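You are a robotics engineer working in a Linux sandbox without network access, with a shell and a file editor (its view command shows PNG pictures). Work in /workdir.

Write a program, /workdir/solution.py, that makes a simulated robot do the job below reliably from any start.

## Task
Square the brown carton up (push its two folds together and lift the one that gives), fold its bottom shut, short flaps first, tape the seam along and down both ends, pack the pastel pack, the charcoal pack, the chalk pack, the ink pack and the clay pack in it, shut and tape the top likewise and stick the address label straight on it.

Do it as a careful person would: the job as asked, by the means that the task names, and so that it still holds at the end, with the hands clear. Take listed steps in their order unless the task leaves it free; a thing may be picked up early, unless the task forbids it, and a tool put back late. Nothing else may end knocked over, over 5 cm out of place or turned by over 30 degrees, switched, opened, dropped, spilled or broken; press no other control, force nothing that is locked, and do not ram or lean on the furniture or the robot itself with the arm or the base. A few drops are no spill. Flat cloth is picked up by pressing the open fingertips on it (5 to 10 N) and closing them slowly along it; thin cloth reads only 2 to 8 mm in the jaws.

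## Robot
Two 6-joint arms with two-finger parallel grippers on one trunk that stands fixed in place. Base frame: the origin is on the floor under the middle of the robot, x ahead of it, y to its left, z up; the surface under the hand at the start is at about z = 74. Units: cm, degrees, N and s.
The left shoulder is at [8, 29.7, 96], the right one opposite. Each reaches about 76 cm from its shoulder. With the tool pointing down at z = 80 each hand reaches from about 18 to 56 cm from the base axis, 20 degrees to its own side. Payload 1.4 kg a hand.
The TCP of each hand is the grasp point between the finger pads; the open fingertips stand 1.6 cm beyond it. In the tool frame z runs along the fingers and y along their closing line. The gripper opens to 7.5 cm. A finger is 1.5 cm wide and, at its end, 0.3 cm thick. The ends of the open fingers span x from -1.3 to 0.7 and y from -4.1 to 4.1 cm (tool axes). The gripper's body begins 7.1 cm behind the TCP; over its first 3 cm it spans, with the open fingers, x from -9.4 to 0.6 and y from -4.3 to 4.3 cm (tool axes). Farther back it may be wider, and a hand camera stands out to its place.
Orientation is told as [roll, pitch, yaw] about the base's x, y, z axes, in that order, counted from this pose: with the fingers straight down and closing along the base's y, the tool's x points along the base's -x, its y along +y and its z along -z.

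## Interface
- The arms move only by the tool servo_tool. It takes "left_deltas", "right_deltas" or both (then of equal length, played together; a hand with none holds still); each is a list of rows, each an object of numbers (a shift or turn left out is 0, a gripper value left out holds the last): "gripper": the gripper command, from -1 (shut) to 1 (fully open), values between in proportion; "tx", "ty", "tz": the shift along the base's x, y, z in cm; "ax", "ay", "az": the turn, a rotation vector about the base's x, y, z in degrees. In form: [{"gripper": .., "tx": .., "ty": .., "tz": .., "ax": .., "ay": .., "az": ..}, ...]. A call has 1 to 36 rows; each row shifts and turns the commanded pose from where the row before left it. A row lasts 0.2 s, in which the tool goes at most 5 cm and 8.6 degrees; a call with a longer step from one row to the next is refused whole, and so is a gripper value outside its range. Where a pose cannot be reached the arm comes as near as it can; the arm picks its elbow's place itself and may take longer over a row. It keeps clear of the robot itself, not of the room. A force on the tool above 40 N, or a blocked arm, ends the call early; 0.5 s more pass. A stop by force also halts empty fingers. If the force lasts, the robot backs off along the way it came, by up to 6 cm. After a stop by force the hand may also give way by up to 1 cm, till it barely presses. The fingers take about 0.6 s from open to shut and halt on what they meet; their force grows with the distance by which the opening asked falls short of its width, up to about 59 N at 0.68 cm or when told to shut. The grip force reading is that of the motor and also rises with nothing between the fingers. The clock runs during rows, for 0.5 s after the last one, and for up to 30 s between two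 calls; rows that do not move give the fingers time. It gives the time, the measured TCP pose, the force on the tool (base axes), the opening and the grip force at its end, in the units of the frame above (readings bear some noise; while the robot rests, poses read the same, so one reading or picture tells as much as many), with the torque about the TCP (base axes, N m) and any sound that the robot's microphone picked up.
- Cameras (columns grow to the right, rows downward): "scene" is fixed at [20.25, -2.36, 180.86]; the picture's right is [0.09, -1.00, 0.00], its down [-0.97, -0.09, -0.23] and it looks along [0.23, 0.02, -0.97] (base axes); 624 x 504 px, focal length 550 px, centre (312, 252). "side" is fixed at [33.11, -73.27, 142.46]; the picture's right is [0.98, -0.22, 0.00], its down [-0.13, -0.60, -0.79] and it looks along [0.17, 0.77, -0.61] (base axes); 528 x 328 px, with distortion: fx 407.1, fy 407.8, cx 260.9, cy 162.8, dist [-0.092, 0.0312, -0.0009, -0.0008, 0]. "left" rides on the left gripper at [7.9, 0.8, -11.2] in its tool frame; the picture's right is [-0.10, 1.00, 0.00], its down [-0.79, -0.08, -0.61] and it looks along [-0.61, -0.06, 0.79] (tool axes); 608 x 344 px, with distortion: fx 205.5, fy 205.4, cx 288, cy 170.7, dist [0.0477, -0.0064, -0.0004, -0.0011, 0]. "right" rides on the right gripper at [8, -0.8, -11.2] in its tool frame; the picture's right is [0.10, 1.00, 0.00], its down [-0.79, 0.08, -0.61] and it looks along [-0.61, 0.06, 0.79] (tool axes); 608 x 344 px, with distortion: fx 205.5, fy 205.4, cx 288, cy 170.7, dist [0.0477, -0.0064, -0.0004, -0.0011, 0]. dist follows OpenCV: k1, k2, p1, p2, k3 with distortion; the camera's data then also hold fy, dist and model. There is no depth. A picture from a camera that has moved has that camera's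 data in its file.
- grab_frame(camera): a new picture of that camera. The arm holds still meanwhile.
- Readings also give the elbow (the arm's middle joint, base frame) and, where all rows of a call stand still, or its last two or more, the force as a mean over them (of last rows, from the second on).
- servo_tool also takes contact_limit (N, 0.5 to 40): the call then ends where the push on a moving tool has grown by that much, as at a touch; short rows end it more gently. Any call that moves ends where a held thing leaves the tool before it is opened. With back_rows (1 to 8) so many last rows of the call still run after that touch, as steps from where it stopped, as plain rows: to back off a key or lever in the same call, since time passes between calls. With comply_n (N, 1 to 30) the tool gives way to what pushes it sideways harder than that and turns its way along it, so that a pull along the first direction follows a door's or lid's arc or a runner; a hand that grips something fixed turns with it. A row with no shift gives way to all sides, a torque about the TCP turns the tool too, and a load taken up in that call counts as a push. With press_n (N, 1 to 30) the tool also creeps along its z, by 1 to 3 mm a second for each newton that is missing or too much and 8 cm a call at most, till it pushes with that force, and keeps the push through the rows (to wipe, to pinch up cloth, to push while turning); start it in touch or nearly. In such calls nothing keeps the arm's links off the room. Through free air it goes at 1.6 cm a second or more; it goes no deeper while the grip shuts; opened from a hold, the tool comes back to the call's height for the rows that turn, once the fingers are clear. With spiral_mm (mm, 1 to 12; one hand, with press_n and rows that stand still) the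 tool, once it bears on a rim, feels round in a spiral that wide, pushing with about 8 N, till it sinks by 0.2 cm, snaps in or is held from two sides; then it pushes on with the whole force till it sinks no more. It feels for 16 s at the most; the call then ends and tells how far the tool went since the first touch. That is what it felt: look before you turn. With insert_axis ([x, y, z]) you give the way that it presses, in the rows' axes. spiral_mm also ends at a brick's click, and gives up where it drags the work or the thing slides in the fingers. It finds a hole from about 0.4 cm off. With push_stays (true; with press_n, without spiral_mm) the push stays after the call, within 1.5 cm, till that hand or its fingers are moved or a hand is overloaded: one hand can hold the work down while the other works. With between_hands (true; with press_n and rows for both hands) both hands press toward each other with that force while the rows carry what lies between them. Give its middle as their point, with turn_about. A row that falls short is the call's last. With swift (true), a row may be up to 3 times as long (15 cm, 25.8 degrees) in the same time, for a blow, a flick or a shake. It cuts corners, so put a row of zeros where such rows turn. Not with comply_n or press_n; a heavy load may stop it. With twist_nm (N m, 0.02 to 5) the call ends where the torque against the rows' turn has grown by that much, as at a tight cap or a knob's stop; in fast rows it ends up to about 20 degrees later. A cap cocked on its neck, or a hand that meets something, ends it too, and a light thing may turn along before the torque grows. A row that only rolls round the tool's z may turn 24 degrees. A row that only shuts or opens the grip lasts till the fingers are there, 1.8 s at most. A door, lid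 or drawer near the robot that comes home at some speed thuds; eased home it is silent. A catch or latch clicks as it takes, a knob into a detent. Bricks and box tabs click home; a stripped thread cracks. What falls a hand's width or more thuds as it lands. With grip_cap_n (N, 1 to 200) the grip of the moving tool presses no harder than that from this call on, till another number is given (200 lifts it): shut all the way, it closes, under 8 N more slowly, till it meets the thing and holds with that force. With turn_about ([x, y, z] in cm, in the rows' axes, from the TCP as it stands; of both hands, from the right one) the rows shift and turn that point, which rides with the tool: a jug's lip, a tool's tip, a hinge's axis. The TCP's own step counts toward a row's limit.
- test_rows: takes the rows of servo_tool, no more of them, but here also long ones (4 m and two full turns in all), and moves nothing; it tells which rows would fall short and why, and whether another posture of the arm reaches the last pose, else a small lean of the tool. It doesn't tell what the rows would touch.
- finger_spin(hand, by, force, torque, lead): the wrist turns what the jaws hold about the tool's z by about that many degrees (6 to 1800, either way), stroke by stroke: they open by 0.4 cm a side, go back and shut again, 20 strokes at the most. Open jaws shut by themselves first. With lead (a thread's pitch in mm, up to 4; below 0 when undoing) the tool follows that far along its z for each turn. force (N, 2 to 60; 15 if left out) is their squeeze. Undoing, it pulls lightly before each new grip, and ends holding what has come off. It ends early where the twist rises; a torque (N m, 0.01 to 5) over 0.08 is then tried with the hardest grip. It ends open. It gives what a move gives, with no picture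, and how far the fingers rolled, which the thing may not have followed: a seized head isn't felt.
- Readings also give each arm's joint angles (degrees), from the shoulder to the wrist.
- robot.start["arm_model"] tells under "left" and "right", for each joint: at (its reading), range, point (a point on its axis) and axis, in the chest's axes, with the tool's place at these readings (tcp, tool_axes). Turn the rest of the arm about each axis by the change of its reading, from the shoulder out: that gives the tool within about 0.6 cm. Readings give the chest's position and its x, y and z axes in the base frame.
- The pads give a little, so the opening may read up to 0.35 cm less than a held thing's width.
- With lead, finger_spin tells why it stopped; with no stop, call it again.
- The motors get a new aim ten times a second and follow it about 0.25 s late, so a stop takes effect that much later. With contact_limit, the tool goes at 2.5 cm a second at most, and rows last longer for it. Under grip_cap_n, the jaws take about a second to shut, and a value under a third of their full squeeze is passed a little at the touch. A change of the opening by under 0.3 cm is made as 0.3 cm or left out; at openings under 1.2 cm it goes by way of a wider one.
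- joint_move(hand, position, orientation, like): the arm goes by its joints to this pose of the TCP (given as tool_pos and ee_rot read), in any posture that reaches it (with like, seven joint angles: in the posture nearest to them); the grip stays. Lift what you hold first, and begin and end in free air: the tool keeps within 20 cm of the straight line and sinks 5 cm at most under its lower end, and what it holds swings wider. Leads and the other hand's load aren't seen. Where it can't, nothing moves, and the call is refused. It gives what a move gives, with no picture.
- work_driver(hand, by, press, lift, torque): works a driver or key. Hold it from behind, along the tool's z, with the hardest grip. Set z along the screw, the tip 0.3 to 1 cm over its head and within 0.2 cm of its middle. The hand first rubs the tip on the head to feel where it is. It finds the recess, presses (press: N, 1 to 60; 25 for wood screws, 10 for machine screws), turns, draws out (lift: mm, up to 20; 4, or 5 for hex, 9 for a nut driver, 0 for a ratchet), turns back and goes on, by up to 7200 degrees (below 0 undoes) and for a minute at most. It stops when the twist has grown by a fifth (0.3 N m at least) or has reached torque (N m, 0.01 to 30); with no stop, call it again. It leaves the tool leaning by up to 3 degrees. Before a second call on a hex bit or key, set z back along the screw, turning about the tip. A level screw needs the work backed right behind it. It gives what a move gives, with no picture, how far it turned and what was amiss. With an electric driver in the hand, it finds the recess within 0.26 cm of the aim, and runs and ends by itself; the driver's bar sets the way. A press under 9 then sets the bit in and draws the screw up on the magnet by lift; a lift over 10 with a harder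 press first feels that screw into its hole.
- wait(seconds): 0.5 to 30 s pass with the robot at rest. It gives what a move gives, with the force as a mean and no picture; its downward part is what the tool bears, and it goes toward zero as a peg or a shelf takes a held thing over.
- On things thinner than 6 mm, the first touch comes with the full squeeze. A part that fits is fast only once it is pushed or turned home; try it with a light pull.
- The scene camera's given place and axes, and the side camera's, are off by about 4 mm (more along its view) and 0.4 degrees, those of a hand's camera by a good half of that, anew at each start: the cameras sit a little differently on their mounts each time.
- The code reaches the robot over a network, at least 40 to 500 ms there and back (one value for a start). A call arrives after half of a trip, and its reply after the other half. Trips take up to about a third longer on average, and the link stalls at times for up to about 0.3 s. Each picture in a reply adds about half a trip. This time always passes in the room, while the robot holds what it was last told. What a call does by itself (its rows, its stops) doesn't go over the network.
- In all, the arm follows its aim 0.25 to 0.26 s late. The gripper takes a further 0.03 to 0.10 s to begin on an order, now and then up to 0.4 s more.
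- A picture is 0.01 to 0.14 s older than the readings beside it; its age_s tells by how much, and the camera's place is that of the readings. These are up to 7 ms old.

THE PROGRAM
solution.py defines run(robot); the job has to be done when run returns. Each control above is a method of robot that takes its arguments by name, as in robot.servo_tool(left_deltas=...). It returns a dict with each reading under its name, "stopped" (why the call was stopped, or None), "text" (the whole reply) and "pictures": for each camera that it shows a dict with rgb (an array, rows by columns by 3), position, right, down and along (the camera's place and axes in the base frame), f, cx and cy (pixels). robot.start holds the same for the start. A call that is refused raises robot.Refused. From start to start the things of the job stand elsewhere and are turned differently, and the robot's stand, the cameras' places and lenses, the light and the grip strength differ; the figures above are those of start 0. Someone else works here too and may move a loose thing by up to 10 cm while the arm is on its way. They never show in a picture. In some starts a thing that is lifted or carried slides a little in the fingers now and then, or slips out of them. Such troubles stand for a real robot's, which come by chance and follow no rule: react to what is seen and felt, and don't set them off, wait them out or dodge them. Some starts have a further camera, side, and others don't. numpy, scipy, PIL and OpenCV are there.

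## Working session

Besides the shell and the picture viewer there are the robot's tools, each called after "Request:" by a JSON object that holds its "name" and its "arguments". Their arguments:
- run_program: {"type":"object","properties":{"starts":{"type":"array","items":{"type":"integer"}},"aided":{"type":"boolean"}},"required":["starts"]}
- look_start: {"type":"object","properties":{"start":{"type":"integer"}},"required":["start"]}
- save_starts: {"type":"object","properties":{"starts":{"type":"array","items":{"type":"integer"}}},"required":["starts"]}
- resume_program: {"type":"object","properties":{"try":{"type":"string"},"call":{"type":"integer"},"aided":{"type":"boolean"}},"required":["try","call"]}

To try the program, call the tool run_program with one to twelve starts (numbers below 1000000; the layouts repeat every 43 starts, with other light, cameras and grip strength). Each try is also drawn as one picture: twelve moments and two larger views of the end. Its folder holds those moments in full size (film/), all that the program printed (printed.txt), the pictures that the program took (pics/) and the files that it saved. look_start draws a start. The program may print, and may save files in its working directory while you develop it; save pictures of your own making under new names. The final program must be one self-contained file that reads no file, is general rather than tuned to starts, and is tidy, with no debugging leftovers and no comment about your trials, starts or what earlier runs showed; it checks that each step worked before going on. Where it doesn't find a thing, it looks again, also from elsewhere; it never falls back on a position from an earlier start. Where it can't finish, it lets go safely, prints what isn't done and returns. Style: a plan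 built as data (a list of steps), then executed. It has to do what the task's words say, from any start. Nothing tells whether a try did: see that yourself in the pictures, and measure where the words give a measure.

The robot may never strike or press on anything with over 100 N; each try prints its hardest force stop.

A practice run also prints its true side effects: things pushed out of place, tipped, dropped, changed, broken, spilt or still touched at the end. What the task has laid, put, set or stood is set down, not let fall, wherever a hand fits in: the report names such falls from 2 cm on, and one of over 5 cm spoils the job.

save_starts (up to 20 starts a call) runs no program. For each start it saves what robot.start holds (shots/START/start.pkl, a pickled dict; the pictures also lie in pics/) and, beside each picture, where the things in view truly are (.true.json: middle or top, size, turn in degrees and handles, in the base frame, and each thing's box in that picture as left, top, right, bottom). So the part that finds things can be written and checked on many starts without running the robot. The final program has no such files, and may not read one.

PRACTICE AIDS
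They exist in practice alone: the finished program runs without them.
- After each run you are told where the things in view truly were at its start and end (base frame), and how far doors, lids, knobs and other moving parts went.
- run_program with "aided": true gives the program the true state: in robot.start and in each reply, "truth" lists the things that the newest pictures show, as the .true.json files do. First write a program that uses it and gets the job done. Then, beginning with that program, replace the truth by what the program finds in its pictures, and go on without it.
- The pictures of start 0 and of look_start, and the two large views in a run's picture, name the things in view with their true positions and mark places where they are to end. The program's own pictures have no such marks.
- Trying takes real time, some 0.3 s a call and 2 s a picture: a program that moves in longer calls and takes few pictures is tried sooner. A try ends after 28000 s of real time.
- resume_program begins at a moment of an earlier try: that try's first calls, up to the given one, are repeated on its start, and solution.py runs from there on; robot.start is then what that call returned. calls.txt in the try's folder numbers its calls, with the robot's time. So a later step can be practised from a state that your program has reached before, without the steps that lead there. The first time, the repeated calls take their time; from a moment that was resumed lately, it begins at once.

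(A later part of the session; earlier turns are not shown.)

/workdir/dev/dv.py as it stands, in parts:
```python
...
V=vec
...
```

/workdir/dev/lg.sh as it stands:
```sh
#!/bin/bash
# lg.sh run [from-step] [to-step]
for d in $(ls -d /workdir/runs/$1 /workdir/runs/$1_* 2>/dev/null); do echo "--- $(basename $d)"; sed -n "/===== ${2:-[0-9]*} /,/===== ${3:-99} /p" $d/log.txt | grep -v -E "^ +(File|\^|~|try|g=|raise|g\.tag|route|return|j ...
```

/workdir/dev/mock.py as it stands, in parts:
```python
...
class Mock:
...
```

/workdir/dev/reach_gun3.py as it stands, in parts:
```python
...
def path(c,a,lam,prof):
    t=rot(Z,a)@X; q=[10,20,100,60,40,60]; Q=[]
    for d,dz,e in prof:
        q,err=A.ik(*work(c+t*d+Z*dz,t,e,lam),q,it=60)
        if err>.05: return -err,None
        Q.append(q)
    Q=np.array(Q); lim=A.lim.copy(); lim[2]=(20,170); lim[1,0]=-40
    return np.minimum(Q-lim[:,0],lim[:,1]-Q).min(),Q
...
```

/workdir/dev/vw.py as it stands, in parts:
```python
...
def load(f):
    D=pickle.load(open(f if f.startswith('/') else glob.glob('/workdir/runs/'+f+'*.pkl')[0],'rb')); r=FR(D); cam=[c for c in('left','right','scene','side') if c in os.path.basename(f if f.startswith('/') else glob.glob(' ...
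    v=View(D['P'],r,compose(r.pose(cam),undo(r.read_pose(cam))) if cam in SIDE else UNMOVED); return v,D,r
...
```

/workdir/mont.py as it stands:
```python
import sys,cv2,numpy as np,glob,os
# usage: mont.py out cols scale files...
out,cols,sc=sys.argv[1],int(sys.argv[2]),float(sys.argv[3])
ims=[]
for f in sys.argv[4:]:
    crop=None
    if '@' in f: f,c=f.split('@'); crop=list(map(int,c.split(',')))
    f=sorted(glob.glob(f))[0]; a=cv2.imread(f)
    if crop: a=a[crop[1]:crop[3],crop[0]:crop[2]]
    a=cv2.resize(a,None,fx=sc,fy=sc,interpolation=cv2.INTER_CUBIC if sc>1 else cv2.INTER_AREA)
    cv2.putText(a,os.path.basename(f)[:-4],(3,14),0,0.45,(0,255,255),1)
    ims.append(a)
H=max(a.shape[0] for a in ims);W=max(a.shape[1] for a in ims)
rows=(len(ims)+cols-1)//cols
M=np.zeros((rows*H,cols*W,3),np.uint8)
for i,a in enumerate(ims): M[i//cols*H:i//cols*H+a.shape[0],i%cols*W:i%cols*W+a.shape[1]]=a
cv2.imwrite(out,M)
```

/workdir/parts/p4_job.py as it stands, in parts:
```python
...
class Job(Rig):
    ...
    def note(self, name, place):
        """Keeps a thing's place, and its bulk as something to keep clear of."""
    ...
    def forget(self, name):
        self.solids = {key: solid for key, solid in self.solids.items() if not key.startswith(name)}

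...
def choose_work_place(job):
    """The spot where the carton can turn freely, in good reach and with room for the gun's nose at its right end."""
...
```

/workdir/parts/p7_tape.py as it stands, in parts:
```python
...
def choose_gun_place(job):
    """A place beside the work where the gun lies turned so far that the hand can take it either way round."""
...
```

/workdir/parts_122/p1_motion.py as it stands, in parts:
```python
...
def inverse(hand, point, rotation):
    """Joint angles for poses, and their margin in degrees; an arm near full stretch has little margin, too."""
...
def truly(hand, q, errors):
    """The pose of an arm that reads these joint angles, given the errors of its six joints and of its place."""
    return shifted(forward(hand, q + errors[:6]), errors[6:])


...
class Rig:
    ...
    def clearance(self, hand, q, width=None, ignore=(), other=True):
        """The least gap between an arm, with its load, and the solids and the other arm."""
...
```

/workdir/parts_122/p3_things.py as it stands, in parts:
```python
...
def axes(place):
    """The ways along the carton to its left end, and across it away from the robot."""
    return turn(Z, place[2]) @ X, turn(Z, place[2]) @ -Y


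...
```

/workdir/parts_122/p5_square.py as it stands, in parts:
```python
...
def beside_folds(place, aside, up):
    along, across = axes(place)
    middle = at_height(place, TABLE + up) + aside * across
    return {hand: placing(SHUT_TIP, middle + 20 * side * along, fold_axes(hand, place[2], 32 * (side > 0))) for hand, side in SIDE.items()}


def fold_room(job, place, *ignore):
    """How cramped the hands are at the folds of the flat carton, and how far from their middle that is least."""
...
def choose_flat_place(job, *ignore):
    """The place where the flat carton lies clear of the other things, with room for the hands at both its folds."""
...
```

```bash
cd /workdir/dev; export OMP_NUM_THREADS=1; cat > t8.py <<'E'
import dv
from mock import *
L=pickle.load(open('/workdir/dev/layouts.pkl','rb'))
for n in map(int,sys.argv[1:]):
    g=dv.Job(Mock(n)); g.front,so,P=L[n]; g.solids.update(so); g.forget('things')
    for k,p in P.items(): g.note(k,p.copy())
    g.work=dv.choose_work_place(g)
    g.note('gun',dv.choose_gun_place(g)); goal=dv.choose_flat_place(g)
    r=dv.fold_room(g,goal); pose=dv.beside_folds(goal,r[1],0)['left']; q=inverse('left',*pose)[0]
    gaps={k:round(float(g.clearance('left',q,0,tuple(x for x in g.solids if x!=k),other=False)),1) for k in PACKS}
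    print(n,'f%.0f'%g.front,'flat',P['flat'].round(),'gun',g.places['gun'],'goal',goal.round(),V(*r).round(1),V(*dv.fold_room(g,goal,*PACKS)).round(1),{k:v for k,v in gaps.items() if v<1.5},flush=True)
E
(python3 t8.py $(seq 0 19) > /tmp/a.txt & python3 t8.py $(seq 20 39) > /tmp/b.txt; wait); cat /tmp/a.txt /tmp/b.txt | sed -E 's/ +/ /g'
```

```text
0 f28 flat [ 42. -4. 109.] gun [ 32. -48. 46.] goal [46. -3. 91.] [0. 0.] [0. 0.] {}
1 f22 flat [37. -2. 92.] gun [ 30. -44. 39.] goal [36. -1. 98.] [0. 0.] [0. 0.] {}
2 f17 flat [36. -0. 94.] gun [ 24. -48. 53.] goal [36. -0. 94.] [0. 0.] [0. 0.] {}
3 f18 flat [ 33. -2. 112.] gun [ 28. -44. 32.] goal [36. -1. 98.] [0. 0.] [0. 0.] {}
4 f22 flat [40. -2. 90.] gun [ 28. -44. 32.] goal [40. -2. 90.] [0.5 0. ] [0. 0.] {'ink': 1.4}
5 f18 flat [36. -2. 90.] gun [ 28. -44. 32.] goal [36. -2. 90.] [0. 0.] [0. 0.] {}
6 f23 flat [ 43. -2. 100.] gun [ 28. -46. 46.] goal [42. -3. 98.] [0. 0.] [0. 0.] {}
7 f23 flat [39. -2. 86.] gun [ 28. -44. 32.] goal [39. -2. 86.] [0. 0.] [0. 0.] {}
8 f18 flat [31. -3. 78.] gun [ 22. -52. 53.] goal [34. -5. 91.] [0. 0.] [0. 0.] {}
9 f22 flat [ 35. 2. 103.] gun [ 30. -42. 39.] goal [38. 1. 91.] [0. 0.] [0. 0.] {}
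10 f33 flat [51. 3. 91.] gun [ 36. -48. 53.] goal [46. -3. 91.] [0. 0.] [0. 0.] {}
11 f23 flat [39. -1. 94.] gun [ 26. -46. 53.] goal [39. -1. 94.] [0. 0.] [0. 0.] {}
12 f34 flat [45. -2. 88.] gun [ 42. -46. 46.] goal [45. -2. 88.] [0. 0.] [0. 0.] {}
13 f23 flat [40. -2. 90.] gun [ 28. -48. 53.] goal [38. -3. 98.] [0. 0.] [0. 0.] {}
14 f22 flat [40. -2. 90.] gun [ 28. -44. 39.] goal [40. -1. 91.] [0. 0.] [0. 0.] {}
15 f23 flat [40. -2. 90.] gun [ 28. -46. 46.] goal [42. -3. 91.] [0. 0.] [0. 0.] {}
16 f33 flat [50. -2. 90.] gun [ 28. -40. 39.] goal [44. 5. 91.] [4.2 0. ] [0. 0.] {'pastel': 1.1, 'chalk': 0.2}
17 f23 flat [ 39. 0. 111.] gun [ 30. -44. 39.] goal [40. -1. 91.] [0. 0.] [0. 0.] {}
18 f17 flat [35. 11. 68.] gun [ 24. -48. 74.] goal [38. 5. 84.] [0. 0.] [0. 0.] {}
19 f23 flat [40. -2. 90.] gun [ 30. -44. 39.] goal [40. -2. 90.] [0. 0.] [0. 0.] {}
20 f32 flat [51. 3. 92.] gun [ 36. -42. 46.] goal [46. 1. 91.] [0. 0.] [0. 0.] {}
21 f22 flat [ 37. 6. 104.] gun [ 26. -44. 60.] goal [ 37. 6. 104.] [0. 0.] [0. 0.] {}
22 f18 flat [36. -2. 90.] gun [ 22. -52. 60.] goal [36. -2. 90.] [0. 0.] [0. 0.] {}
23 f24 flat [ 37. 3. 103.] gun [ 30. -42. 39.] goal [40. 1. 91.] [0. 0.] [0. 0.] {}
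24 f18 flat [37. 8. 99.] gun [ 24. -46. 67.] goal [38. 5. 91.] [0. 0.] [0. 0.] {}
25 f23 flat [35. -3. 94.] gun [ 28. -48. 46.] goal [38. -5. 91.] [0. 0.] [0. 0.] {}
26 f34 flat [50. -2. 90.] gun [ 38. -52. 53.] goal [46. -7. 91.] [0. 0.] [0. 0.] {}
27 f18 flat [35. -2. 93.] gun [ 22. -50. 53.] goal [34. -5. 91.] [0. 0.] [0. 0.] {}
28 f33 flat [47. -3. 96.] gun [ 36. -52. 46.] goal [46. -9. 91.] [0. 0.] [0. 0.] {}
29 f22 flat [41. -1. 95.] gun [ 28. -46. 46.] goal [44. -3. 91.] [0. 0.] [0. 0.] {}
30 f23 flat [40. -2. 90.] gun [ 24. -52. 60.] goal [38. -7. 91.] [0. 0.] [0. 0.] {}
31 f28 flat [44. -3. 91.] gun [ 32. -46. 46.] goal [44. -3. 84.] [0. 0.] [0. 0.] {}
32 f23 flat [ 38. -3. 102.] gun [ 26. -48. 60.] goal [40. -1. 91.] [0. 0.] [0. 0.] {}
33 f23 flat [46. 2. 93.] gun [ 26. -44. 53.] goal [44. 1. 91.] [0. 0.] [0. 0.] {}
34 f18 flat [39. 2. 90.] gun [ 24. -46. 67.] goal [39. 2. 90.] [0. 0.] [0. 0.] {}
35 f18 flat [36. -2. 90.] gun [ 24. -48. 53.] goal [40. -3. 84.] [0.2 0. ] [0. 0.] {}
36 f18 flat [36. -2. 90.] gun [ 24. -48. 53.] goal [36. -2. 90.] [0. 0.] [0. 0.] {}
37 f16 flat [26. -3. 77.] gun [ 22. -52. 60.] goal [34. -5. 84.] [0. 0.] [0. 0.] {}
38 f23 flat [ 40. -3. 101.] gun [ 28. -44. 32.] goal [42. -3. 91.] [0. 0.] [0. 0.] {}
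39 f23 flat [ 34. -4. 100.] gun [ 26. -48. 46.] goal [ 34. -4. 100.] [0. 0.] [0. 0.] {}
```

```bash
cd /workdir/dev; W=170 ./lg.sh 123_start16 11 13 | grep -v "seam" | sed -n 10,70p
```

```text
[327 t599] seek gun [27.7 -40.2 39.2] err [-0.6 -0. 1.2]
[329 t604] seek gun [27.8 -39.9 38.4] err [-0.5 0.3 0.4]
[334 t610] gun taken 2.2 | c [42.6 0.8 86.6] yaw 154 bb53 rb92
[336 t613] lifted | handle [0.3 -0.1 -0.4] centre-handle [9.3 1.7 0.3]
[337 t613] seek carton [41.9 1.4 152.1 86.8] err [-0.7 0.6 -1.9] bb53 rb92
[339 t617] seek carton [41.7 1.5 152.7 88.1] err [-0.9 0.7 -1.3] bb53 fb53 lb98 rb92
[355 t631] lid 100.0 2095 
[356 t631] seek carton [41.8 1.4 152.7 88.2] err [-0.9 0.5 -1.3] lb98 rb92
[360 t640] roller [-17. -2.5 70. ] [-16.1 -3.6 -0.5] 0 None | true [-15.4 -3.8 -1.5 72.7] F [-1.3 -0.9 -5.1]
[363 t643] roller [-16. -5.6 70. ] [-14.6 -7.4 -1. ] 0.3 None | true [-14.2 -7.6 -1.9 73.2] F [3.1 1.4 -3.2]
[366 t647] roller [-12.6 -5.6 70. 7. ] [-12.7 -7.8 -0.5] 0.8 None | true [-13. -7.9 -2.4 72.2] F [11.8 -3.2 -2.9]
[369 t649] roller [-12.7 -5.8 70. 6. 3. ] [-12.8 -7.5 -0.4] 0.8 None | true [-12.9 -7.1 -2. 71.9] F [8.7 -2.9 -4.4]
[372 t651] roller [-12.7 -4.6 70. 6. 3. ] [-12.7 -6.8 -0.1] 0.7 None | true [-12.8 -7.2 -1.8 72.2] F [6.1 -3.3 -6.5]
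[375 t653] roller [-12.7 -3.4 70. 6. 3. ] [-12.5 -5.5 -0. ] 0.5 None | true [-12.6 -5.8 -1.8 72.2] F [5.1 -2.9 -6.5]
[378 t655] roller [-12.7 -2.2 70. 6. 3. ] [-12.3 -4. -0. ] 0.3 None | true [-12.5 -4.3 -1.7 71.7] F [5.2 -3.5 -6.9]
 SOUND [379] heard: rip
[381 t657] roller [-12.7 -1. 70. 6. 3. ] [-12.4 -2.5 0.4] 0.2 None | true [-12.3 -2.8 -1. 71.2] F [4.6 -2.3 -6.7]
[384 t659] roller [-12.7 0.2 70. 3.5 3. ] [-12.6 -1.2 0.4] -0.1 None | true [-12.1 -1.5 -1. 71.2] F [2. -1.1 -6.1]
[387 t661] roller [-12.7 1.4 70. 3.5 3. ] [-12.4 0.6 0.8] -0.3 None | true [-11.8 0.6 -0.2 70.6] F [1.8 -1.2 -4.7]
[390 t663] roller [-12.7 2.6 70. 3.5 3. ] [-9.6 1.5 1. ] -0.7 None | true [-8.9 1.2 0.1 74.4] F [-0.4 -0.1 -5.4]
 SOUND [391] heard: rip
[393 t667] roller [-10.5 1.2 68. 0. -5. ] [-9.8 1.1 0.4] -1.0 -0.4 | true [-9.3 1.2 -0.6 68.9] F [2.3 0.9 5.2]
[396 t669] roller [-8.5 1.2 66. 0.5 -5. ] [-8.3 1.1 -0.3] -1.0 0.1 | true [-7.9 1.1 -1.1 66.7] F [2.3 1. 4. ]
 SOUND [397] heard: rip
[399 t671] roller [-6.5 1.2 66. 0.5 -5. ] [-6.9 1.2 -0.4] -0.6 0.4 | true [-6.6 1.2 -0.8 65. ] F [2.9 0.8 3.6]
 SOUND [400] heard: rip
[402 t673] roller [-4.5 1.2 66. 0.5 -5. ] [-5.1 1.2 -0.7] -0.3 0.9 | true [-4.9 1.2 -0.7 64.5] F [2.5 1. 4.1]
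 SOUND [405] heard: rip
[407 t681] roller [-1. 1.2 62. 0.5 -5. ] [-1.1 1.2 -2. ] 0.2 2.8 | true [-1.1 1.2 0. 60.4] F [1.1 0.8 4. ]
 SOUND [408] heard: rip
[410 t684] roller [2.5 1.2 55. 0.5 -5. ] [2.7 1.2 -0.1] 0.5 1.3 | true [2.8 1.1 0.5 54.6] F [1.1 1. 3.3]
 SOUND [411] heard: rip
[413 t688] roller [6. 1.2 48. 0.5 -5. ] [6.6 1.2 -0.1] 0.9 1.0 | true [6.7 1.1 0.5 48.3] F [1.4 -0.7 2.4]
[418 t698] roller [7. 1.2 38. 0. -5. ] [6.9 1.1 0.2] 1.3 0.8 | true [7. 1.1 0.5 37.2] F [0.9 0.6 1.9]
 SOUND [419] heard: rip
[421 t699] roller [7.8 1.2 38. 0. -5. ] [7.4 1.1 0. ] 1.2 0.8 | true [7.5 1. 0.6 36.7] F [1.1 -1.4 2.4]
[424 t701] roller [8.6 1.2 38. 0. -5. ] [8. 1.1 -0.2] 1.1 0.9 | true [8. 1.1 0.3 36.1] F [0.1 -0.9 1.2]
[427 t703] roller [9.4 1.2 38. 0. -5. ] [8.5 1.1 -0.3] 1.1 0.8 | true [8.4 1.2 0.2 35.2] F [1.2 -2.8 1.3]
 SOUND [428] heard: rip
[430 t705] roller [10.2 1.2 38. 0. -5. ] [9.3 1.1 -0.3] 1.2 0.9 | true [9.4 1. 0.4 35.3] F [0.2 -3.2 0.1]
[433 t707] roller [11. 1.2 38. 0. -5. ] [10. 1.1 -0.2] 1.2 0.9 | true [9.9 1.1 0.3 34.7] F [1.4 -4.1 0.3]
[436 t709] roller [11.8 1.2 38. 0. -5. ] [11.2 1. 0.3] 1.2 0.5 | true [13.5 -2.6 0.9 39.5] F [-0.1 -2.9 1.4]
[439 t711] roller [12.6 1.2 38. 0. -5. ] [14. -2.4 -0. ] 1.1 0.6 | true [14.3 -2.8 0.8 40. ] F [1. -1.8 -4.4]
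[442 t713] roller [12.8 0.4 38. ] [13.4 -1.2 0.2] 0.9 0.6 | true [13.5 -1.3 0.9 37.3] F [-0.4 0.4 -4.3]
[445 t716] roller [12.1 -1. 38. -4. ] [12. -1.5 -0. ] 0.6 0.3 | true [12.6 -1.8 0.3 36.1] F [-3.9 3.8 -2.4]
 SOUND [446] heard: rip
[448 t718] roller [12.1 -1. 38. -9. ] [11.7 -1.6 0.1] 0.8 0.1 | true [12.7 -2. 0.6 36.7] F [-7.3 4.2 -3.3]
 SOUND [449] heard: rip
[451 t720] roller [12.1 -2.4 38. -10. ] [11. -2. -0.1] 0.7 -0.1 | true [12.7 -2.3 0.4 35.3] F [-7.9 3.8 -2.6]
[454 t722] roller [12.1 -4.1 38. -10. ] [11.1 -3.5 0.1] 0.6 -0.1 | true [12.7 -3.7 0.4 35.3] F [-7.3 3.6 -1.8]
 SOUND [455] heard: rip
[457 t724] roller [12.1 -5.7 38. -10. ] [11.1 -4.8 0.1] 0.3 -0.2 | true [12.8 -5.2 0.4 36. ] F [-7.3 4.1 -0.9]
 SOUND [458] heard: snap
[460 t727] roller [12.1 -5.5 55. -7. ] [11.1 -5.9 -0.6] 0.1 0.6 | true [12.9 -6.4 0. 51.4] F [-7.3 2.4 -3.8]
[463 t730] roller [13.7 -5. 57. ] [13.2 -7. -2.6] -0.1 1.5 | true [14.4 -7.6 -1.2 55.7] F [0. -1.5 -6. ]
[464 t730] cut | c [43.3 0.6 86.6] yaw 155 lb98 rb92
[466 t734] anchor off | c [45.2 3.4 89. ] yaw 155 lb98 rb92
[468 t738] aside | c [28.3 29.2 85.9] yaw 5 lb98 rb92
[471 t740] roller [8.2 8. 45. ] [8.8 4.9 0.3] 1.2 0.2 | true [11.9 15.9 26.9 150.4] F [0.6 -0.7 -6.8]
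[472 t740] gun off | c [28.3 29.2 85.9] yaw 5 lb98 rb92
[478 t756] seek carton [25.7 26.8 136. 55.8] err [-2.6 -2.5 -48. ] lb98 rb92
```

```bash
cd /workdir; python3 - <<'E'
import glob,pickle,sys
sys.path.insert(0,'/workdir/dev')
from dv import *
for run in ('123_start16','123_start22','123_start4','123_start13'):
  for f in sorted(glob.glob('/workdir/runs/%s/p*_s[12][13]_scene.pkl'%run)):
    D=pickle.load(open(f,'rb')); r=D['r']
    if r['left_width']>1 or r['right_width']<1.5 or 'carton' not in D['places']: continue
    R=Rotation.from_euler('xyz',r['left_ee_rot'],degrees=True).as_matrix()@DOWN
    p,R=truly('left',inverse('left',V(*r['left_tool_pos']),R)[0],D['errors']['left']); t=p+R@TIP; c=D['places']['carton']; a,b=axes(c); d=t-V(*c[:2],0)
    if abs(d@a+3)<4 and abs(d@b)<8: print(f[14:-4],D['n'],'%.1f %.1f %.1f'%(d@a,d@b,d[2]),r['left_force'])
E
```

```text
123_start16/p082_s11_scene 417 -3.0 2.6 91.3 [0.0, -0.1, 18.2]
123_start16/p083_s11_scene 420 -3.0 2.6 91.3 [0.0, -1.3, 16.6]
123_start16/p084_s11_scene 423 -3.0 2.6 91.3 [-0.1, 1.0, 16.5]
123_start16/p085_s11_scene 426 -3.0 2.6 91.3 [-0.6, -0.5, 17.4]
123_start16/p086_s11_scene 429 -3.0 2.6 91.3 [-0.3, -0.5, 17.8]
123_start16/p087_s11_scene 432 -3.0 2.6 91.3 [0.0, 0.1, 16.8]
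123_start16/p088_s11_scene 435 -3.0 2.6 91.3 [0.6, -0.8, 17.4]
123_start16/p089_s11_scene 438 -3.0 2.6 91.3 [-0.1, -0.5, 17.5]
123_start16/p090_s11_scene 441 -3.0 2.6 91.3 [-0.2, 0.5, 18.6]
123_start16/p091_s11_scene 444 -3.0 2.6 91.3 [-0.1, 0.3, 16.6]
123_start16/p092_s11_scene 447 -3.0 2.6 91.3 [0.3, -1.7, 16.0]
123_start16/p093_s11_scene 450 -3.6 2.8 91.3 [0.9, -2.1, 15.7]
123_start16/p094_s11_scene 453 -3.6 2.8 91.3 [0.4, -0.8, 15.6]
123_start16/p095_s11_scene 456 -3.6 2.8 91.3 [0.2, -0.4, 15.7]
123_start16/p096_s11_scene 459 -3.6 2.8 91.3 [0.9, 0.1, 14.8]
123_start16/p097_s11_scene 462 -3.6 2.8 91.2 [1.5, -1.9, 14.6]
123_start22/p113_s11_scene 566 -2.5 2.8 91.3 [-2.6, 0.9, 17.8]
123_start22/p114_s11_scene 569 -2.5 2.8 91.3 [-1.2, 0.9, 17.7]
123_start22/p115_s11_scene 572 -2.5 2.8 91.3 [-1.9, 0.7, 18.3]
123_start22/p116_s11_scene 575 -2.5 2.8 91.3 [-2.8, 1.1, 16.7]
123_start22/p117_s11_scene 578 -2.5 2.8 91.3 [-2.8, 0.4, 17.6]
123_start22/p118_s11_scene 581 -2.5 2.8 91.3 [-2.1, 0.5, 17.9]
123_start22/p119_s11_scene 584 -2.5 2.8 91.3 [-1.9, 0.8, 18.6]
123_start22/p120_s11_scene 587 -2.5 2.8 91.3 [-1.8, 1.8, 17.3]
123_start22/p121_s11_scene 590 -2.5 2.8 91.3 [-0.8, 0.2, 17.8]
123_start22/p122_s11_scene 593 -2.5 2.8 91.3 [-0.6, 0.9, 17.7]
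123_start22/p123_s11_scene 596 -2.5 2.8 91.3 [-2.2, 0.3, 17.5]
123_start22/p124_s11_scene 599 -2.5 2.8 91.3 [-1.1, 0.9, 17.4]
123_start22/p125_s11_scene 602 -2.5 2.8 91.3 [-0.7, 0.2, 17.0]
123_start22/p126_s11_scene 605 -3.0 2.9 91.3 [-0.9, -1.1, 16.7]
123_start22/p127_s11_scene 608 -3.0 2.9 91.3 [0.0, -0.4, 17.2]
123_start22/p128_s11_scene 611 -3.0 2.9 91.3 [-0.7, 0.7, 17.5]
123_start22/p129_s11_scene 614 -3.0 2.9 91.3 [0.5, 0.3, 18.2]
123_start22/p226_s23_scene 1053 -2.3 2.8 83.8 [-1.6, 1.2, 16.4]
123_start22/p227_s23_scene 1056 -2.3 2.8 83.8 [-1.7, 1.1, 17.9]
123_start22/p228_s23_scene 1059 -2.3 2.8 83.8 [-1.0, 0.6, 18.0]
123_start22/p229_s23_scene 1062 -2.3 2.8 83.8 [-1.1, 0.4, 16.9]
123_start22/p230_s23_scene 1065 -2.3 2.8 83.8 [-2.0, 1.5, 17.3]
123_start22/p231_s23_scene 1068 -2.3 2.8 83.8 [-0.9, 0.4, 18.0]
123_start22/p232_s23_scene 1071 -2.3 2.8 83.9 [-1.6, 1.1, 17.9]
123_start22/p233_s23_scene 1074 -2.3 2.8 83.9 [-0.8, 0.0, 17.5]
123_start22/p234_s23_scene 1077 -2.3 2.8 83.9 [-1.7, 0.5, 17.2]
123_start22/p235_s23_scene 1080 -2.3 2.8 83.9 [-1.6, 1.5, 17.4]
123_start22/p236_s23_scene 1083 -2.3 2.8 83.9 [0.3, 1.0, 17.4]
123_start22/p237_s23_scene 1086 -2.3 2.8 83.9 [-0.8, 0.0, 16.0]
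123_start22/p238_s23_scene 1089 -2.4 2.8 83.9 [-0.5, 0.4, 17.0]
123_start22/p239_s23_scene 1092 -2.6 2.8 83.9 [-0.3, -0.4, 17.3]
123_start22/p240_s23_scene 1095 -2.6 2.8 83.9 [0.1, 0.0, 17.3]
123_start22/p241_s23_scene 1098 -2.6 2.8 83.9 [-0.6, 0.3, 16.2]
123_start22/p242_s23_scene 1101 -2.6 2.8 83.9 [-0.7, 0.2, 18.5]
123_start4/p063_s11_scene 318 -2.9 2.8 91.9 [-0.5, -0.2, 16.9]
123_start4/p064_s11_scene 321 -2.9 2.8 91.9 [0.5, -0.1, 17.9]
123_start4/p065_s11_scene 324 -2.9 2.8 91.9 [0.0, -0.9, 18.3]
123_start4/p066_s11_scene 327 -2.9 2.8 91.9 [0.3, -0.5, 17.3]
123_start4/p067_s11_scene 330 -2.9 2.8 91.9 [-0.3, 0.4, 17.2]
123_start4/p068_s11_scene 333 -2.9 2.8 91.9 [1.0, -0.6, 16.9]
123_start4/p069_s11_scene 336 -2.9 2.8 91.9 [-0.5, -0.7, 17.3]
123_start4/p070_s11_scene 339 -2.9 2.8 91.9 [-0.2, 0.2, 17.6]
123_start4/p071_s11_scene 342 -2.9 2.8 91.9 [-0.5, -0.1, 17.1]
123_start4/p072_s11_scene 345 -3.6 3.0 91.9 [2.1, -2.4, 14.9]
123_start4/p073_s11_scene 348 -3.8 3.0 91.9 [2.6, -1.8, 16.7]
123_start4/p074_s11_scene 351 -3.8 3.0 91.9 [2.3, -1.1, 15.7]
123_start4/p075_s11_scene 354 -3.8 3.0 91.9 [1.2, -0.6, 16.9]
123_start4/p076_s11_scene 357 -4.4 3.3 91.9 [0.5, -2.3, 14.6]
123_start4/p077_s11_scene 360 -4.4 3.3 91.9 [1.7, -1.8, 15.5]
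123_start4/p119_s11_scene 517 -2.9 2.8 91.8 [0.2, -0.9, 17.4]
123_start4/p120_s11_scene 520 -2.9 2.8 91.8 [-0.4, -0.7, 18.2]
123_start4/p121_s11_scene 523 -2.9 2.8 91.8 [-0.4, -0.1, 17.6]
123_start4/p122_s11_scene 526 -2.9 2.8 91.8 [-0.3, -0.1, 17.2]
123_start4/p123_s11_scene 529 -2.9 2.8 91.8 [-0.5, 0.7, 18.0]
123_start4/p124_s11_scene 532 -2.9 2.8 91.8 [0.4, 0.3, 17.4]
123_start4/p125_s11_scene 535 -2.9 2.8 91.8 [0.4, -0.9, 17.0]
123_start4/p126_s11_scene 538 -2.9 2.8 91.8 [-0.3, -0.8, 16.9]
123_start4/p127_s11_scene 541 -2.9 2.8 91.8 [1.0, 0.7, 16.6]
123_start4/p128_s11_scene 544 -2.9 2.8 91.8 [-0.7, 0.0, 16.5]
123_start4/p129_s11_scene 547 -3.3 2.9 91.8 [0.3, -1.6, 15.6]
123_start4/p130_s11_scene 550 -3.3 2.9 91.8 [1.4, -1.4, 14.6]
123_start4/p131_s11_scene 553 -3.3 2.9 91.8 [1.0, -0.8, 16.4]
123_start4/p132_s11_scene 556 -3.4 2.9 91.8 [-0.2, -0.7, 17.0]
123_start4/p133_s11_scene 559 -3.8 3.1 91.8 [-0.1, -1.1, 14.4]
123_start4/p134_s11_scene 562 -3.8 3.1 91.8 [0.6, -1.1, 15.7]
123_start4/p187_s11_scene 751 -2.7 2.9 91.9 [-2.2, 0.9, 16.6]
123_start4/p188_s11_scene 754 -2.7 2.9 91.9 [-1.6, 0.9, 17.4]
123_start4/p189_s11_scene 757 -2.7 2.9 91.9 [-1.7, 0.9, 17.0]
123_start4/p190_s11_scene 760 -2.7 2.9 91.9 [-1.6, 1.0, 17.0]
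123_start4/p191_s11_scene 763 -2.7 2.9 91.9 [-1.7, 0.7, 16.7]
123_start4/p192_s11_scene 766 -2.7 2.9 91.9 [-0.8, 0.3, 17.4]
123_start4/p193_s11_scene 769 -2.7 2.9 91.9 [-0.5, 0.4, 16.7]
123_start4/p194_s11_scene 772 -2.7 2.8 91.9 [-1.9, 0.3, 15.8]
123_start4/p195_s11_scene 775 -2.7 2.8 91.9 [-2.0, 0.1, 16.4]
123_start4/p196_s11_scene 778 -2.7 2.8 91.9 [-0.6, 0.3, 16.5]
123_start4/p197_s11_scene 781 -3.3 2.9 91.8 [0.7, -0.9, 15.7]
123_start4/p198_s11_scene 784 -3.6 3.0 91.9 [0.8, -2.2, 14.2]
123_start4/p199_s11_scene 787 -3.6 3.0 91.9 [2.0, -1.1, 14.3]
123_start4/p200_s11_scene 790 -3.6 3.0 91.9 [2.1, 0.0, 16.7]
123_start4/p201_s11_scene 793 -4.3 3.3 91.9 [1.7, -2.4, 14.5]
123_start4/p202_s11_scene 796 -4.3 3.3 91.8 [1.4, -1.5, 16.0]
123_start13/p064_s11_scene 325 -2.8 2.8 91.6 [-0.6, 1.1, 16.9]
123_start13/p065_s11_scene 328 -2.8 2.8 91.6 [-2.0, 0.2, 18.5]
123_start13/p066_s11_scene 331 -2.8 2.8 91.6 [-2.1, 0.6, 17.7]
123_start13/p067_s11_scene 334 -2.8 2.8 91.6 [-2.6, 0.6, 17.2]
123_start13/p068_s11_scene 337 -2.8 2.8 91.6 [-2.0, 0.3, 18.2]
123_start13/p069_s11_scene 340 -2.8 2.8 91.6 [-1.3, 0.1, 17.9]
123_start13/p070_s11_scene 343 -2.8 2.8 91.6 [-1.5, 0.3, 17.4]
123_start13/p071_s11_scene 346 -2.8 2.8 91.6 [-1.0, -0.1, 17.8]
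123_start13/p072_s11_scene 349 -2.8 2.8 91.6 [-1.9, 0.4, 18.1]
123_start13/p073_s11_scene 352 -2.8 2.8 91.6 [-1.1, 0.8, 18.1]
123_start13/p074_s11_scene 355 -3.4 2.9 91.6 [-0.4, -1.0, 15.8]
123_start13/p075_s11_scene 358 -3.5 2.9 91.6 [-0.3, -0.8, 15.9]
123_start13/p076_s11_scene 361 -3.5 2.9 91.6 [-0.7, -0.4, 16.4]
123_start13/p077_s11_scene 364 -3.5 2.9 91.6 [-0.6, -0.9, 15.8]
123_start13/p078_s11_scene 367 -4.1 3.1 91.6 [0.9, -1.1, 15.0]
123_start13/p079_s11_scene 370 -4.1 3.1 91.6 [0.5, -1.4, 16.1]
123_start13/p209_s23_scene 867 -2.7 3.0 84.2 [-1.2, 1.0, 18.4]
123_start13/p210_s23_scene 870 -2.7 3.0 84.2 [-1.7, 1.5, 17.9]
123_start13/p211_s23_scene 873 -2.7 3.0 84.2 [-1.6, 1.1, 18.3]
123_start13/p212_s23_scene 876 -2.7 3.0 84.2 [-1.8, 1.2, 18.3]
123_start13/p213_s23_scene 879 -2.7 3.0 84.2 [-1.9, 1.3, 18.2]
123_start13/p214_s23_scene 882 -2.7 3.0 84.2 [-2.4, 1.4, 19.9]
123_start13/p215_s23_scene 885 -2.7 3.0 84.2 [-1.7, 1.4, 17.5]
123_start13/p216_s23_scene 888 -2.7 3.0 84.2 [-1.5, -0.1, 17.6]
123_start13/p217_s23_scene 891 -2.7 3.0 84.2 [-0.9, 0.9, 18.2]
123_start13/p218_s23_scene 894 -2.7 3.0 84.2 [-1.6, 1.6, 18.7]
123_start13/p219_s23_scene 897 -2.7 3.0 84.2 [-1.3, 0.2, 18.3]
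123_start13/p220_s23_scene 900 -2.7 3.0 84.2 [-0.4, 0.3, 17.8]
123_start13/p221_s23_scene 903 -2.7 3.0 84.2 [-0.3, 0.2, 18.3]
123_start13/p222_s23_scene 906 -2.7 3.0 84.2 [-1.5, 0.8, 17.7]
123_start13/p223_s23_scene 909 -2.7 3.0 84.2 [-0.9, -0.3, 18.8]
123_start13/p224_s23_scene 912 -2.7 3.0 84.2 [-1.6, 1.3, 18.5]
123_start13/p225_s23_scene 915 -2.7 3.0 84.2 [-1.6, 0.2, 17.9]
```

```bash
cd /workdir/dev; cat > rol.py <<'E'
import re,glob,sys,numpy as np
for f in sorted(sum([glob.glob('/workdir/runs/%s_*/log.txt'%r) for r in sys.argv[1:]],[])):
    rows=[]
    for l in open(f):
        m=re.search(r'roller \[([^\]]*)\] \[([^\]]*)\] (\S+) (\S+) \| true \[([^\]]*)\]',l)
        if 'heard: rip' in l and rows: rows[-1][-1]=1
        if not m: continue
        g,a,t=[np.array(m[i].split(),float) for i in(1,2,5)]; sw=np.nan if m[4]=='None' else float(m[4])
        if g[0]==-17 and g[1]==-2.5: rows=[]
        if g[2]==70: rows.append([t[1],t[2],a[2]+np.nan_to_num(sw)-t[2],sw,0])
        elif rows:
            R=np.array(rows); k=np.flatnonzero(R[:,4]); 
            print(f.split('/')[3].ljust(12),'z0 %.1f rip %s'%(R[2,0],'%.1f'%R[min(k[0]+1,len(R)-1),0] if len(k) else '-'),'b',R[:6,1],'true sway',R[:6,2].round(1),'seen',R[:6,3]); rows=[]
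E
python3 rol.py 11[0-9] 12[0-9] | sed -E 's/ +/ /g; s/\[ /[/g' | cut -c1-170
```

```text
118_start22 z0 -7.0 rip -2.9 b [-2.6 -0.9 -1.3 -1.2 -0.9 -1.2] true sway [0.6 0.7 0.9 1.1 0.9 1.1] seen [nan nan nan nan nan nan]
118_start22 z0 -7.1 rip -3.9 b [-1.4 0.2 -0.4 -0.1 -0.2 0.1] true sway [-0.2 -0.6 0.2 0.3 0.4 0. ] seen [nan nan nan nan nan nan]
123_start13 z0 -6.8 rip -3.8 b [-3.6 -0.9 -0.8 -0.6 -0.8 0.2] true sway [2.5 2.2 2.9 2.8 3. 2.8] seen [2.2 2.1 2.7 2.7 2.6 2.7]
123_start13 z0 -6.7 rip -4.4 b [-4.1 0.7 -0.5 -0. 0.8 0.9] true sway [1.8 1.7 2.2 2.2 2.1 2.1] seen [2.2 2. 2.5 2.6 2.4 2.6]
123_start16 z0 -7.9 rip -2.8 b [-1.5 -1.9 -2.4 -2. -1.8 -1.8] true sway [1. 0.9 1.9 1.6 1.7 1.8] seen [nan nan nan nan nan nan]
123_start22 z0 -7.8 rip -3.4 b [-2.6 -1. -1.6 -1.5 -1.6 -1.7] true sway [0.9 0.5 1.3 1.3 1.4 1.5] seen [nan nan nan nan nan nan]
123_start22 z0 -7.1 rip -3.7 b [-2.1 0. -0.9 -0.5 -0.4 -0.4] true sway [0. 0. 0.5 0.6 0.4 0.4] seen [nan nan nan nan nan nan]
123_start4 z0 -6.8 rip -2.9 b [-2.2 -1.3 -1.7 -1.7 -1.5 -1.3] true sway [1.1 0.6 1.3 1.3 1.3 1.2] seen [nan nan nan nan nan nan]
123_start4 z0 -7.7 rip -2.8 b [-2.8 -2. -2.5 -2.5 -2.2 -2.2] true sway [1.8 1.2 1.9 2. 1.9 2.2] seen [nan nan nan nan nan nan]
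123_start4 z0 -8.2 rip -3.0 b [-1.5 -1.3 -1.7 -1.7 -1.8 -1.5] true sway [1. 0.6 1.2 1.3 1.5 1.3] seen [nan nan nan nan nan nan]
```

```bash
cd /workdir; grep -E "\] (tape|left|right) \[" runs/12[0-3]_*/log.txt | sed -E 's/ +/ /g; s/\[ /[/g; s/runs.//; s/.log.txt//' | cut -c1-150; ls runs/123_start4/*_s12_*png | head -12; ls runs/123_start22/*_s24_*png runs/123_start22/*_s25_*png
```

```text
123_start13:[411 t605] left [76. 80. 82. 86. 89. 86. 47. 46. 46.] 
123_start13:[413 t608] right [41. 45. 50. 57. 61. 6. 5. 4. 5.] 
123_start13:[414 t608] tape [78. 76.9 68.6 71.7 69.6 70.4 69.9 71.8 71. 73.7] 
123_start13:[431 t639] left [9. 17. 31. 29. 31. 32. 32. 35. 36.] 
123_start22:[644 t994] left [77. 71. 73. 74. 74. 73. 3. 2. 4.] 
123_start22:[646 t996] right [34. 37. 43. 44. 2. 3. 4. 4. 5.] 
123_start22:[647 t996] tape [46.5 47.3 47. 49.4 52.3 54.9 62.5 64.5 71.8 73. ] 
123_start22:[664 t1028] left [8. 9. 7. 3. 20. 21. 23. 21. 7.] 
123_start22:[1161 t1706] left [70. 69. 67. 64. 61. 58. 54. 52. 49.] 
123_start22:[1163 t1709] right [50. 50. 46. 37. 34. 33. 42. 55. 54.] 
123_start22:[1164 t1709] tape [48.5 47.1 46.3 45. 48.5 52.4 58.7 63.3 71. 74.1] 
123_start4:[400 t756] left [35. 34. 34. 37. 37. 3. 1. 3. 4.] 
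123_start4:[402 t760] right [49. 49. 52. 60. 68. 68. 9. 7. 6.] 
123_start4:[403 t760] tape [11.7 11.3 12.6 14.2 17. 18.5 18.2 17.2 14.9 11.6] 
123_start4:[607 t1097] left [37. 37. 37. 37. 38. 1. 0. 2. 4.] 
123_start4:[609 t1101] right [49. 47. 50. 59. 66. 66. 10. 8. 7.] 
123_start4:[610 t1101] tape [15.8 14.8 13. 13.7 11.8 11.2 9.7 12.3 14.3 20.6] 
123_start4:[837 t1464] left [37. 35. 36. 36. 36. 1. 1. 2. 4.] 
123_start4:[839 t1469] right [50. 48. 52. 61. 67. 66. 10. 9. 7.] 
123_start4:[840 t1469] tape [11.7 9.6 11.8 13.1 16.7 16.5 17.4 16.1 14.3 10.4] 
runs/123_start4/p080_s12_scene.png
runs/123_start4/p081_s12_scene.png
runs/123_start4/p082_s12_scene.png
runs/123_start4/p083_s12_scene.png
runs/123_start4/p084_s12_scene.png
runs/123_start4/p085_s12_scene.png
runs/123_start4/p086_s12_scene.png
runs/123_start4/p087_s12_left.png
runs/123_start4/p088_s12_right.png
runs/123_start4/p089_s12_scene.png
runs/123_start4/p137_s12_scene.png
runs/123_start4/p138_s12_scene.png
runs/123_start22/p245_s24_scene.png
runs/123_start22/p246_s24_scene.png
runs/123_start22/p247_s24_scene.png
runs/123_start22/p248_s24_scene.png
runs/123_start22/p249_s24_scene.png
runs/123_start22/p250_s24_scene.png
runs/123_start22/p251_s24_scene.png
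runs/123_start22/p252_s24_scene.png
runs/123_start22/p253_s24_scene.png
runs/123_start22/p254_s24_scene.png
runs/123_start22/p255_s24_scene.png
runs/123_start22/p256_s24_scene.png
runs/123_start22/p257_s24_scene.png
runs/123_start22/p258_s24_scene.png
runs/123_start22/p259_s24_left.png
runs/123_start22/p260_s24_right.png
runs/123_start22/p261_s24_scene.png
runs/123_start22/p262_s25_scene.png
runs/123_start22/p263_s25_scene.png
runs/123_start22/p264_s25_right.png
runs/123_start22/p265_s25_scene.png
runs/123_start22/p266_s25_scene.png
runs/123_start22/p267_s25_scene.png
```

```bash
cd /workdir; R=runs/123_start4; S=runs/123_start22; python3 mont.py v/m.png 3 0.85 $R/p089_s12_scene.png $R/p087_s12_left.png $R/p088_s12_right.png $S/p261_s24_scene.png $S/p259_s24_left.png $S/p260_s24_right.png $S/p264_s25_right.png $S/p266_s25_scene.png $S/p267_s25_scene.png; W=170 dev/lg.sh 123_start22 25 26
```

```text
--- 123_start22
===== 25 stick the label on
[1165 t1709] seek carton [40.8 -0. 82.9 92.5] err [0.4 0.3 0.9] bt90 ft90 lt98 rt100
[1166 t1709] seek label [59.8 -21.1 -1.2] err [0.3 -0.1 -1.2]
[1174 t1726] label taken 10 15.6 0.0 [205.5 205.4] | s -19.8 b 12.2 z [84.4, 91.4] yaw -83 tilt 41
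[1175 t1726] seek carton [40.8 0.1 82.4 91.7] err [0.4 0.4 0.4] bt90 ft90 lt98 rt100
[1182 t1738] label down [37.8 -0.1 82.7] [40.8 0.1 82.4 91.7] | s -0.3 b -2.8 z [84.4, 86.6] yaw 0 tilt 1
[1203 t1776] label stuck [37.8 -0.2 81.8] | s -0.5 b -2.8 z [84.4, 84.6] yaw 0 tilt 0
===== 26 put the gun back
```

View /workdir/v/m.png

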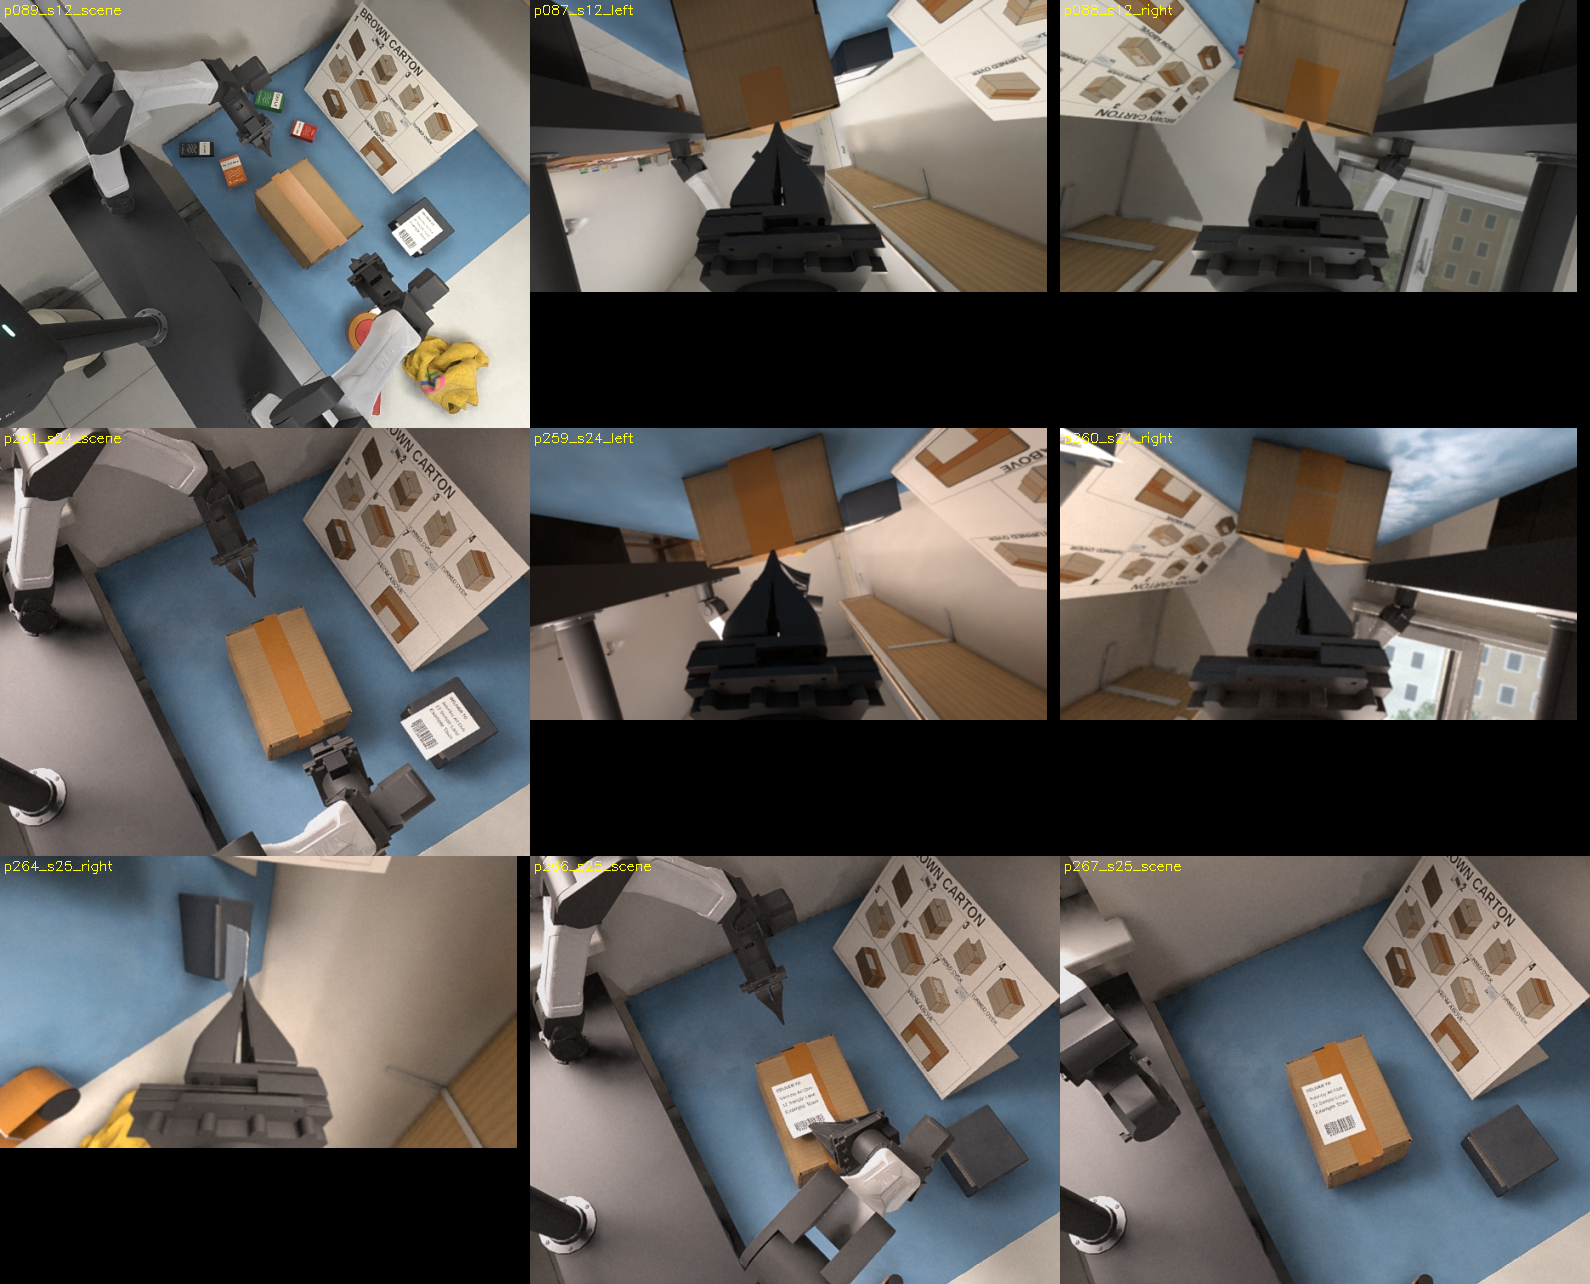

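```bash
cd /workdir; R=runs/123_start13; S=runs/123_start22; python3 mont.py v/m.png 2 1 $(ls $R/*_s13_left.png) $(ls $R/*_s13_scene.png | tail -1)@100,100,500,444 $(ls $S/*_s13_left.png) $(ls $S/*_s13_scene.png | tail -1)@100,100,500,444; W=170 dev/lg.sh 123_start13 15 16 | head -60
```

```text
--- 123_start13
===== 15 pack the charcoal pack
[464 t686] seek carton [39.3 -0.7 93.2 92.7] err [-0.3 0.4 1.2]
[465 t686] seek charcoal [39.2 41.1 -3.6] err [-0.5 1.2 -0.6]
[467 t693] seek near charcoal None 
[468 t693] seek charcoal None 
[470 t698] seek charcoal [39.3 41.2 354.6] err [-0.4 1.3 -2.4]
[472 t704] seek near charcoal None 
[473 t704] seek charcoal None 
[475 t709] seek charcoal [39.3 41.2 355.7] err [-0.4 1.3 -1.3]
[477 t715] seek near charcoal None 
[478 t715] seek charcoal None 
[480 t720] seek charcoal [37.5 44.1 82. ] err [-2.2 4.2 85. ]
[482 t729] seek near charcoal [35.4 44.2 122.1] err [-4.3 4.3 -54.9]
TROUBLE [482] Failed pack:192 > seize:100 > drag:65 > plan_drag:61
Could not pack the charcoal pack: the charcoal pack cannot be drawn near
===== 15 pack the charcoal pack
[486 t742] seek carton [39.3 -0.6 93. 93. ] 
[487 t742] seek charcoal [39.3 41.2 355.3] err [-0.4 1.3 -1.7]
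[489 t749] seek near charcoal None 
[490 t749] seek charcoal None 
[492 t754] seek charcoal [39.3 41.2 354.5] err [-0.4 1.3 -2.5]
[494 t760] seek near charcoal None 
[495 t760] seek charcoal None 
[497 t765] seek charcoal [39.1 41.1 355.3] err [-0.6 1.2 -1.7]
[499 t771] seek near charcoal None 
[500 t771] seek charcoal None 
[502 t776] seek charcoal [39.3 41.2 356.3] err [-0.4 1.3 -0.7]
[504 t783] seek near charcoal None 
[505 t783] seek charcoal None 
[507 t788] seek charcoal [39.4 41.2 -4.3] err [-0.3 1.3 -1.3]
[509 t795] seek near charcoal None 
[510 t795] seek charcoal None 
[512 t800] seek charcoal [39.3 41.2 354.3] err [-0.4 1.3 -2.7]
[514 t805] seek near charcoal None 
[515 t805] seek charcoal None 
[517 t811] seek charcoal [37.5 44.1 82.3] err [-2.2 4.2 85.3]
[519 t822] seek near charcoal [37.2 44. 90. ] err [-2.5 4.1 -87. ]
[521 t826] drag charcoal [37.5 44.1 82.3] [-1.2 -14.1 0. ] 36.0 [36.1 2.9 -20.2] 
[528 t833] dragged charcoal [36. 30. 79.2] | [39.2 26.1 75.1] yaw -3 tilt 0
[529 t833] seek near charcoal None 
[530 t833] seek charcoal None 
[532 t839] seek charcoal [38.8 26.9 -2.9] err [-0.4 0.8 0.1]
[534 t844] seek near charcoal None 
[535 t844] seek charcoal None 
[537 t850] seek charcoal [38.8 26.8 -4.9] err [-0.4 0.7 -1.9]
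TROUBLE [537] Failed pack:192 > seize:108
Could not pack the charcoal pack: the charcoal pack cannot be reached
===== 15 pack the charcoal pack
[540 t853] seek carton [39.3 -0.5 93.5 92.7] 
[541 t853] seek charcoal [38.8 26.8 -0.7] err [-0.4 0.7 2.3]
[543 t860] seek near charcoal [39.5 26.9 -2. ] err [0.3 0.8 1. ]
[550 t868] seized charcoal [-2.0, 10, -10] 4.2 -0.5 | s 27.4 b 0.6 z [74.0, 76.2] yaw 87 tilt 0
[553 t875] seek carton [39.2 -0.5 92.9 92.4] err [-0.3 0.5 0.9]
[560 t884] stowed charcoal 1.0 [-0.6 -0.3 2.6] | s -0.8 b -2.9 z [75.0, 78.7] yaw 0 tilt 8
[564 t891] seek carton [38.9 -0.8 93.8 93.1] err [-0.3 0.4 1.8]
[567 t891] berth charcoal None | s -0.7 b -2.7 z [74.7, 76.9] yaw 2 tilt 0
[568 t891] seek charcoal None 
===== 16 pack the chalk pack
```

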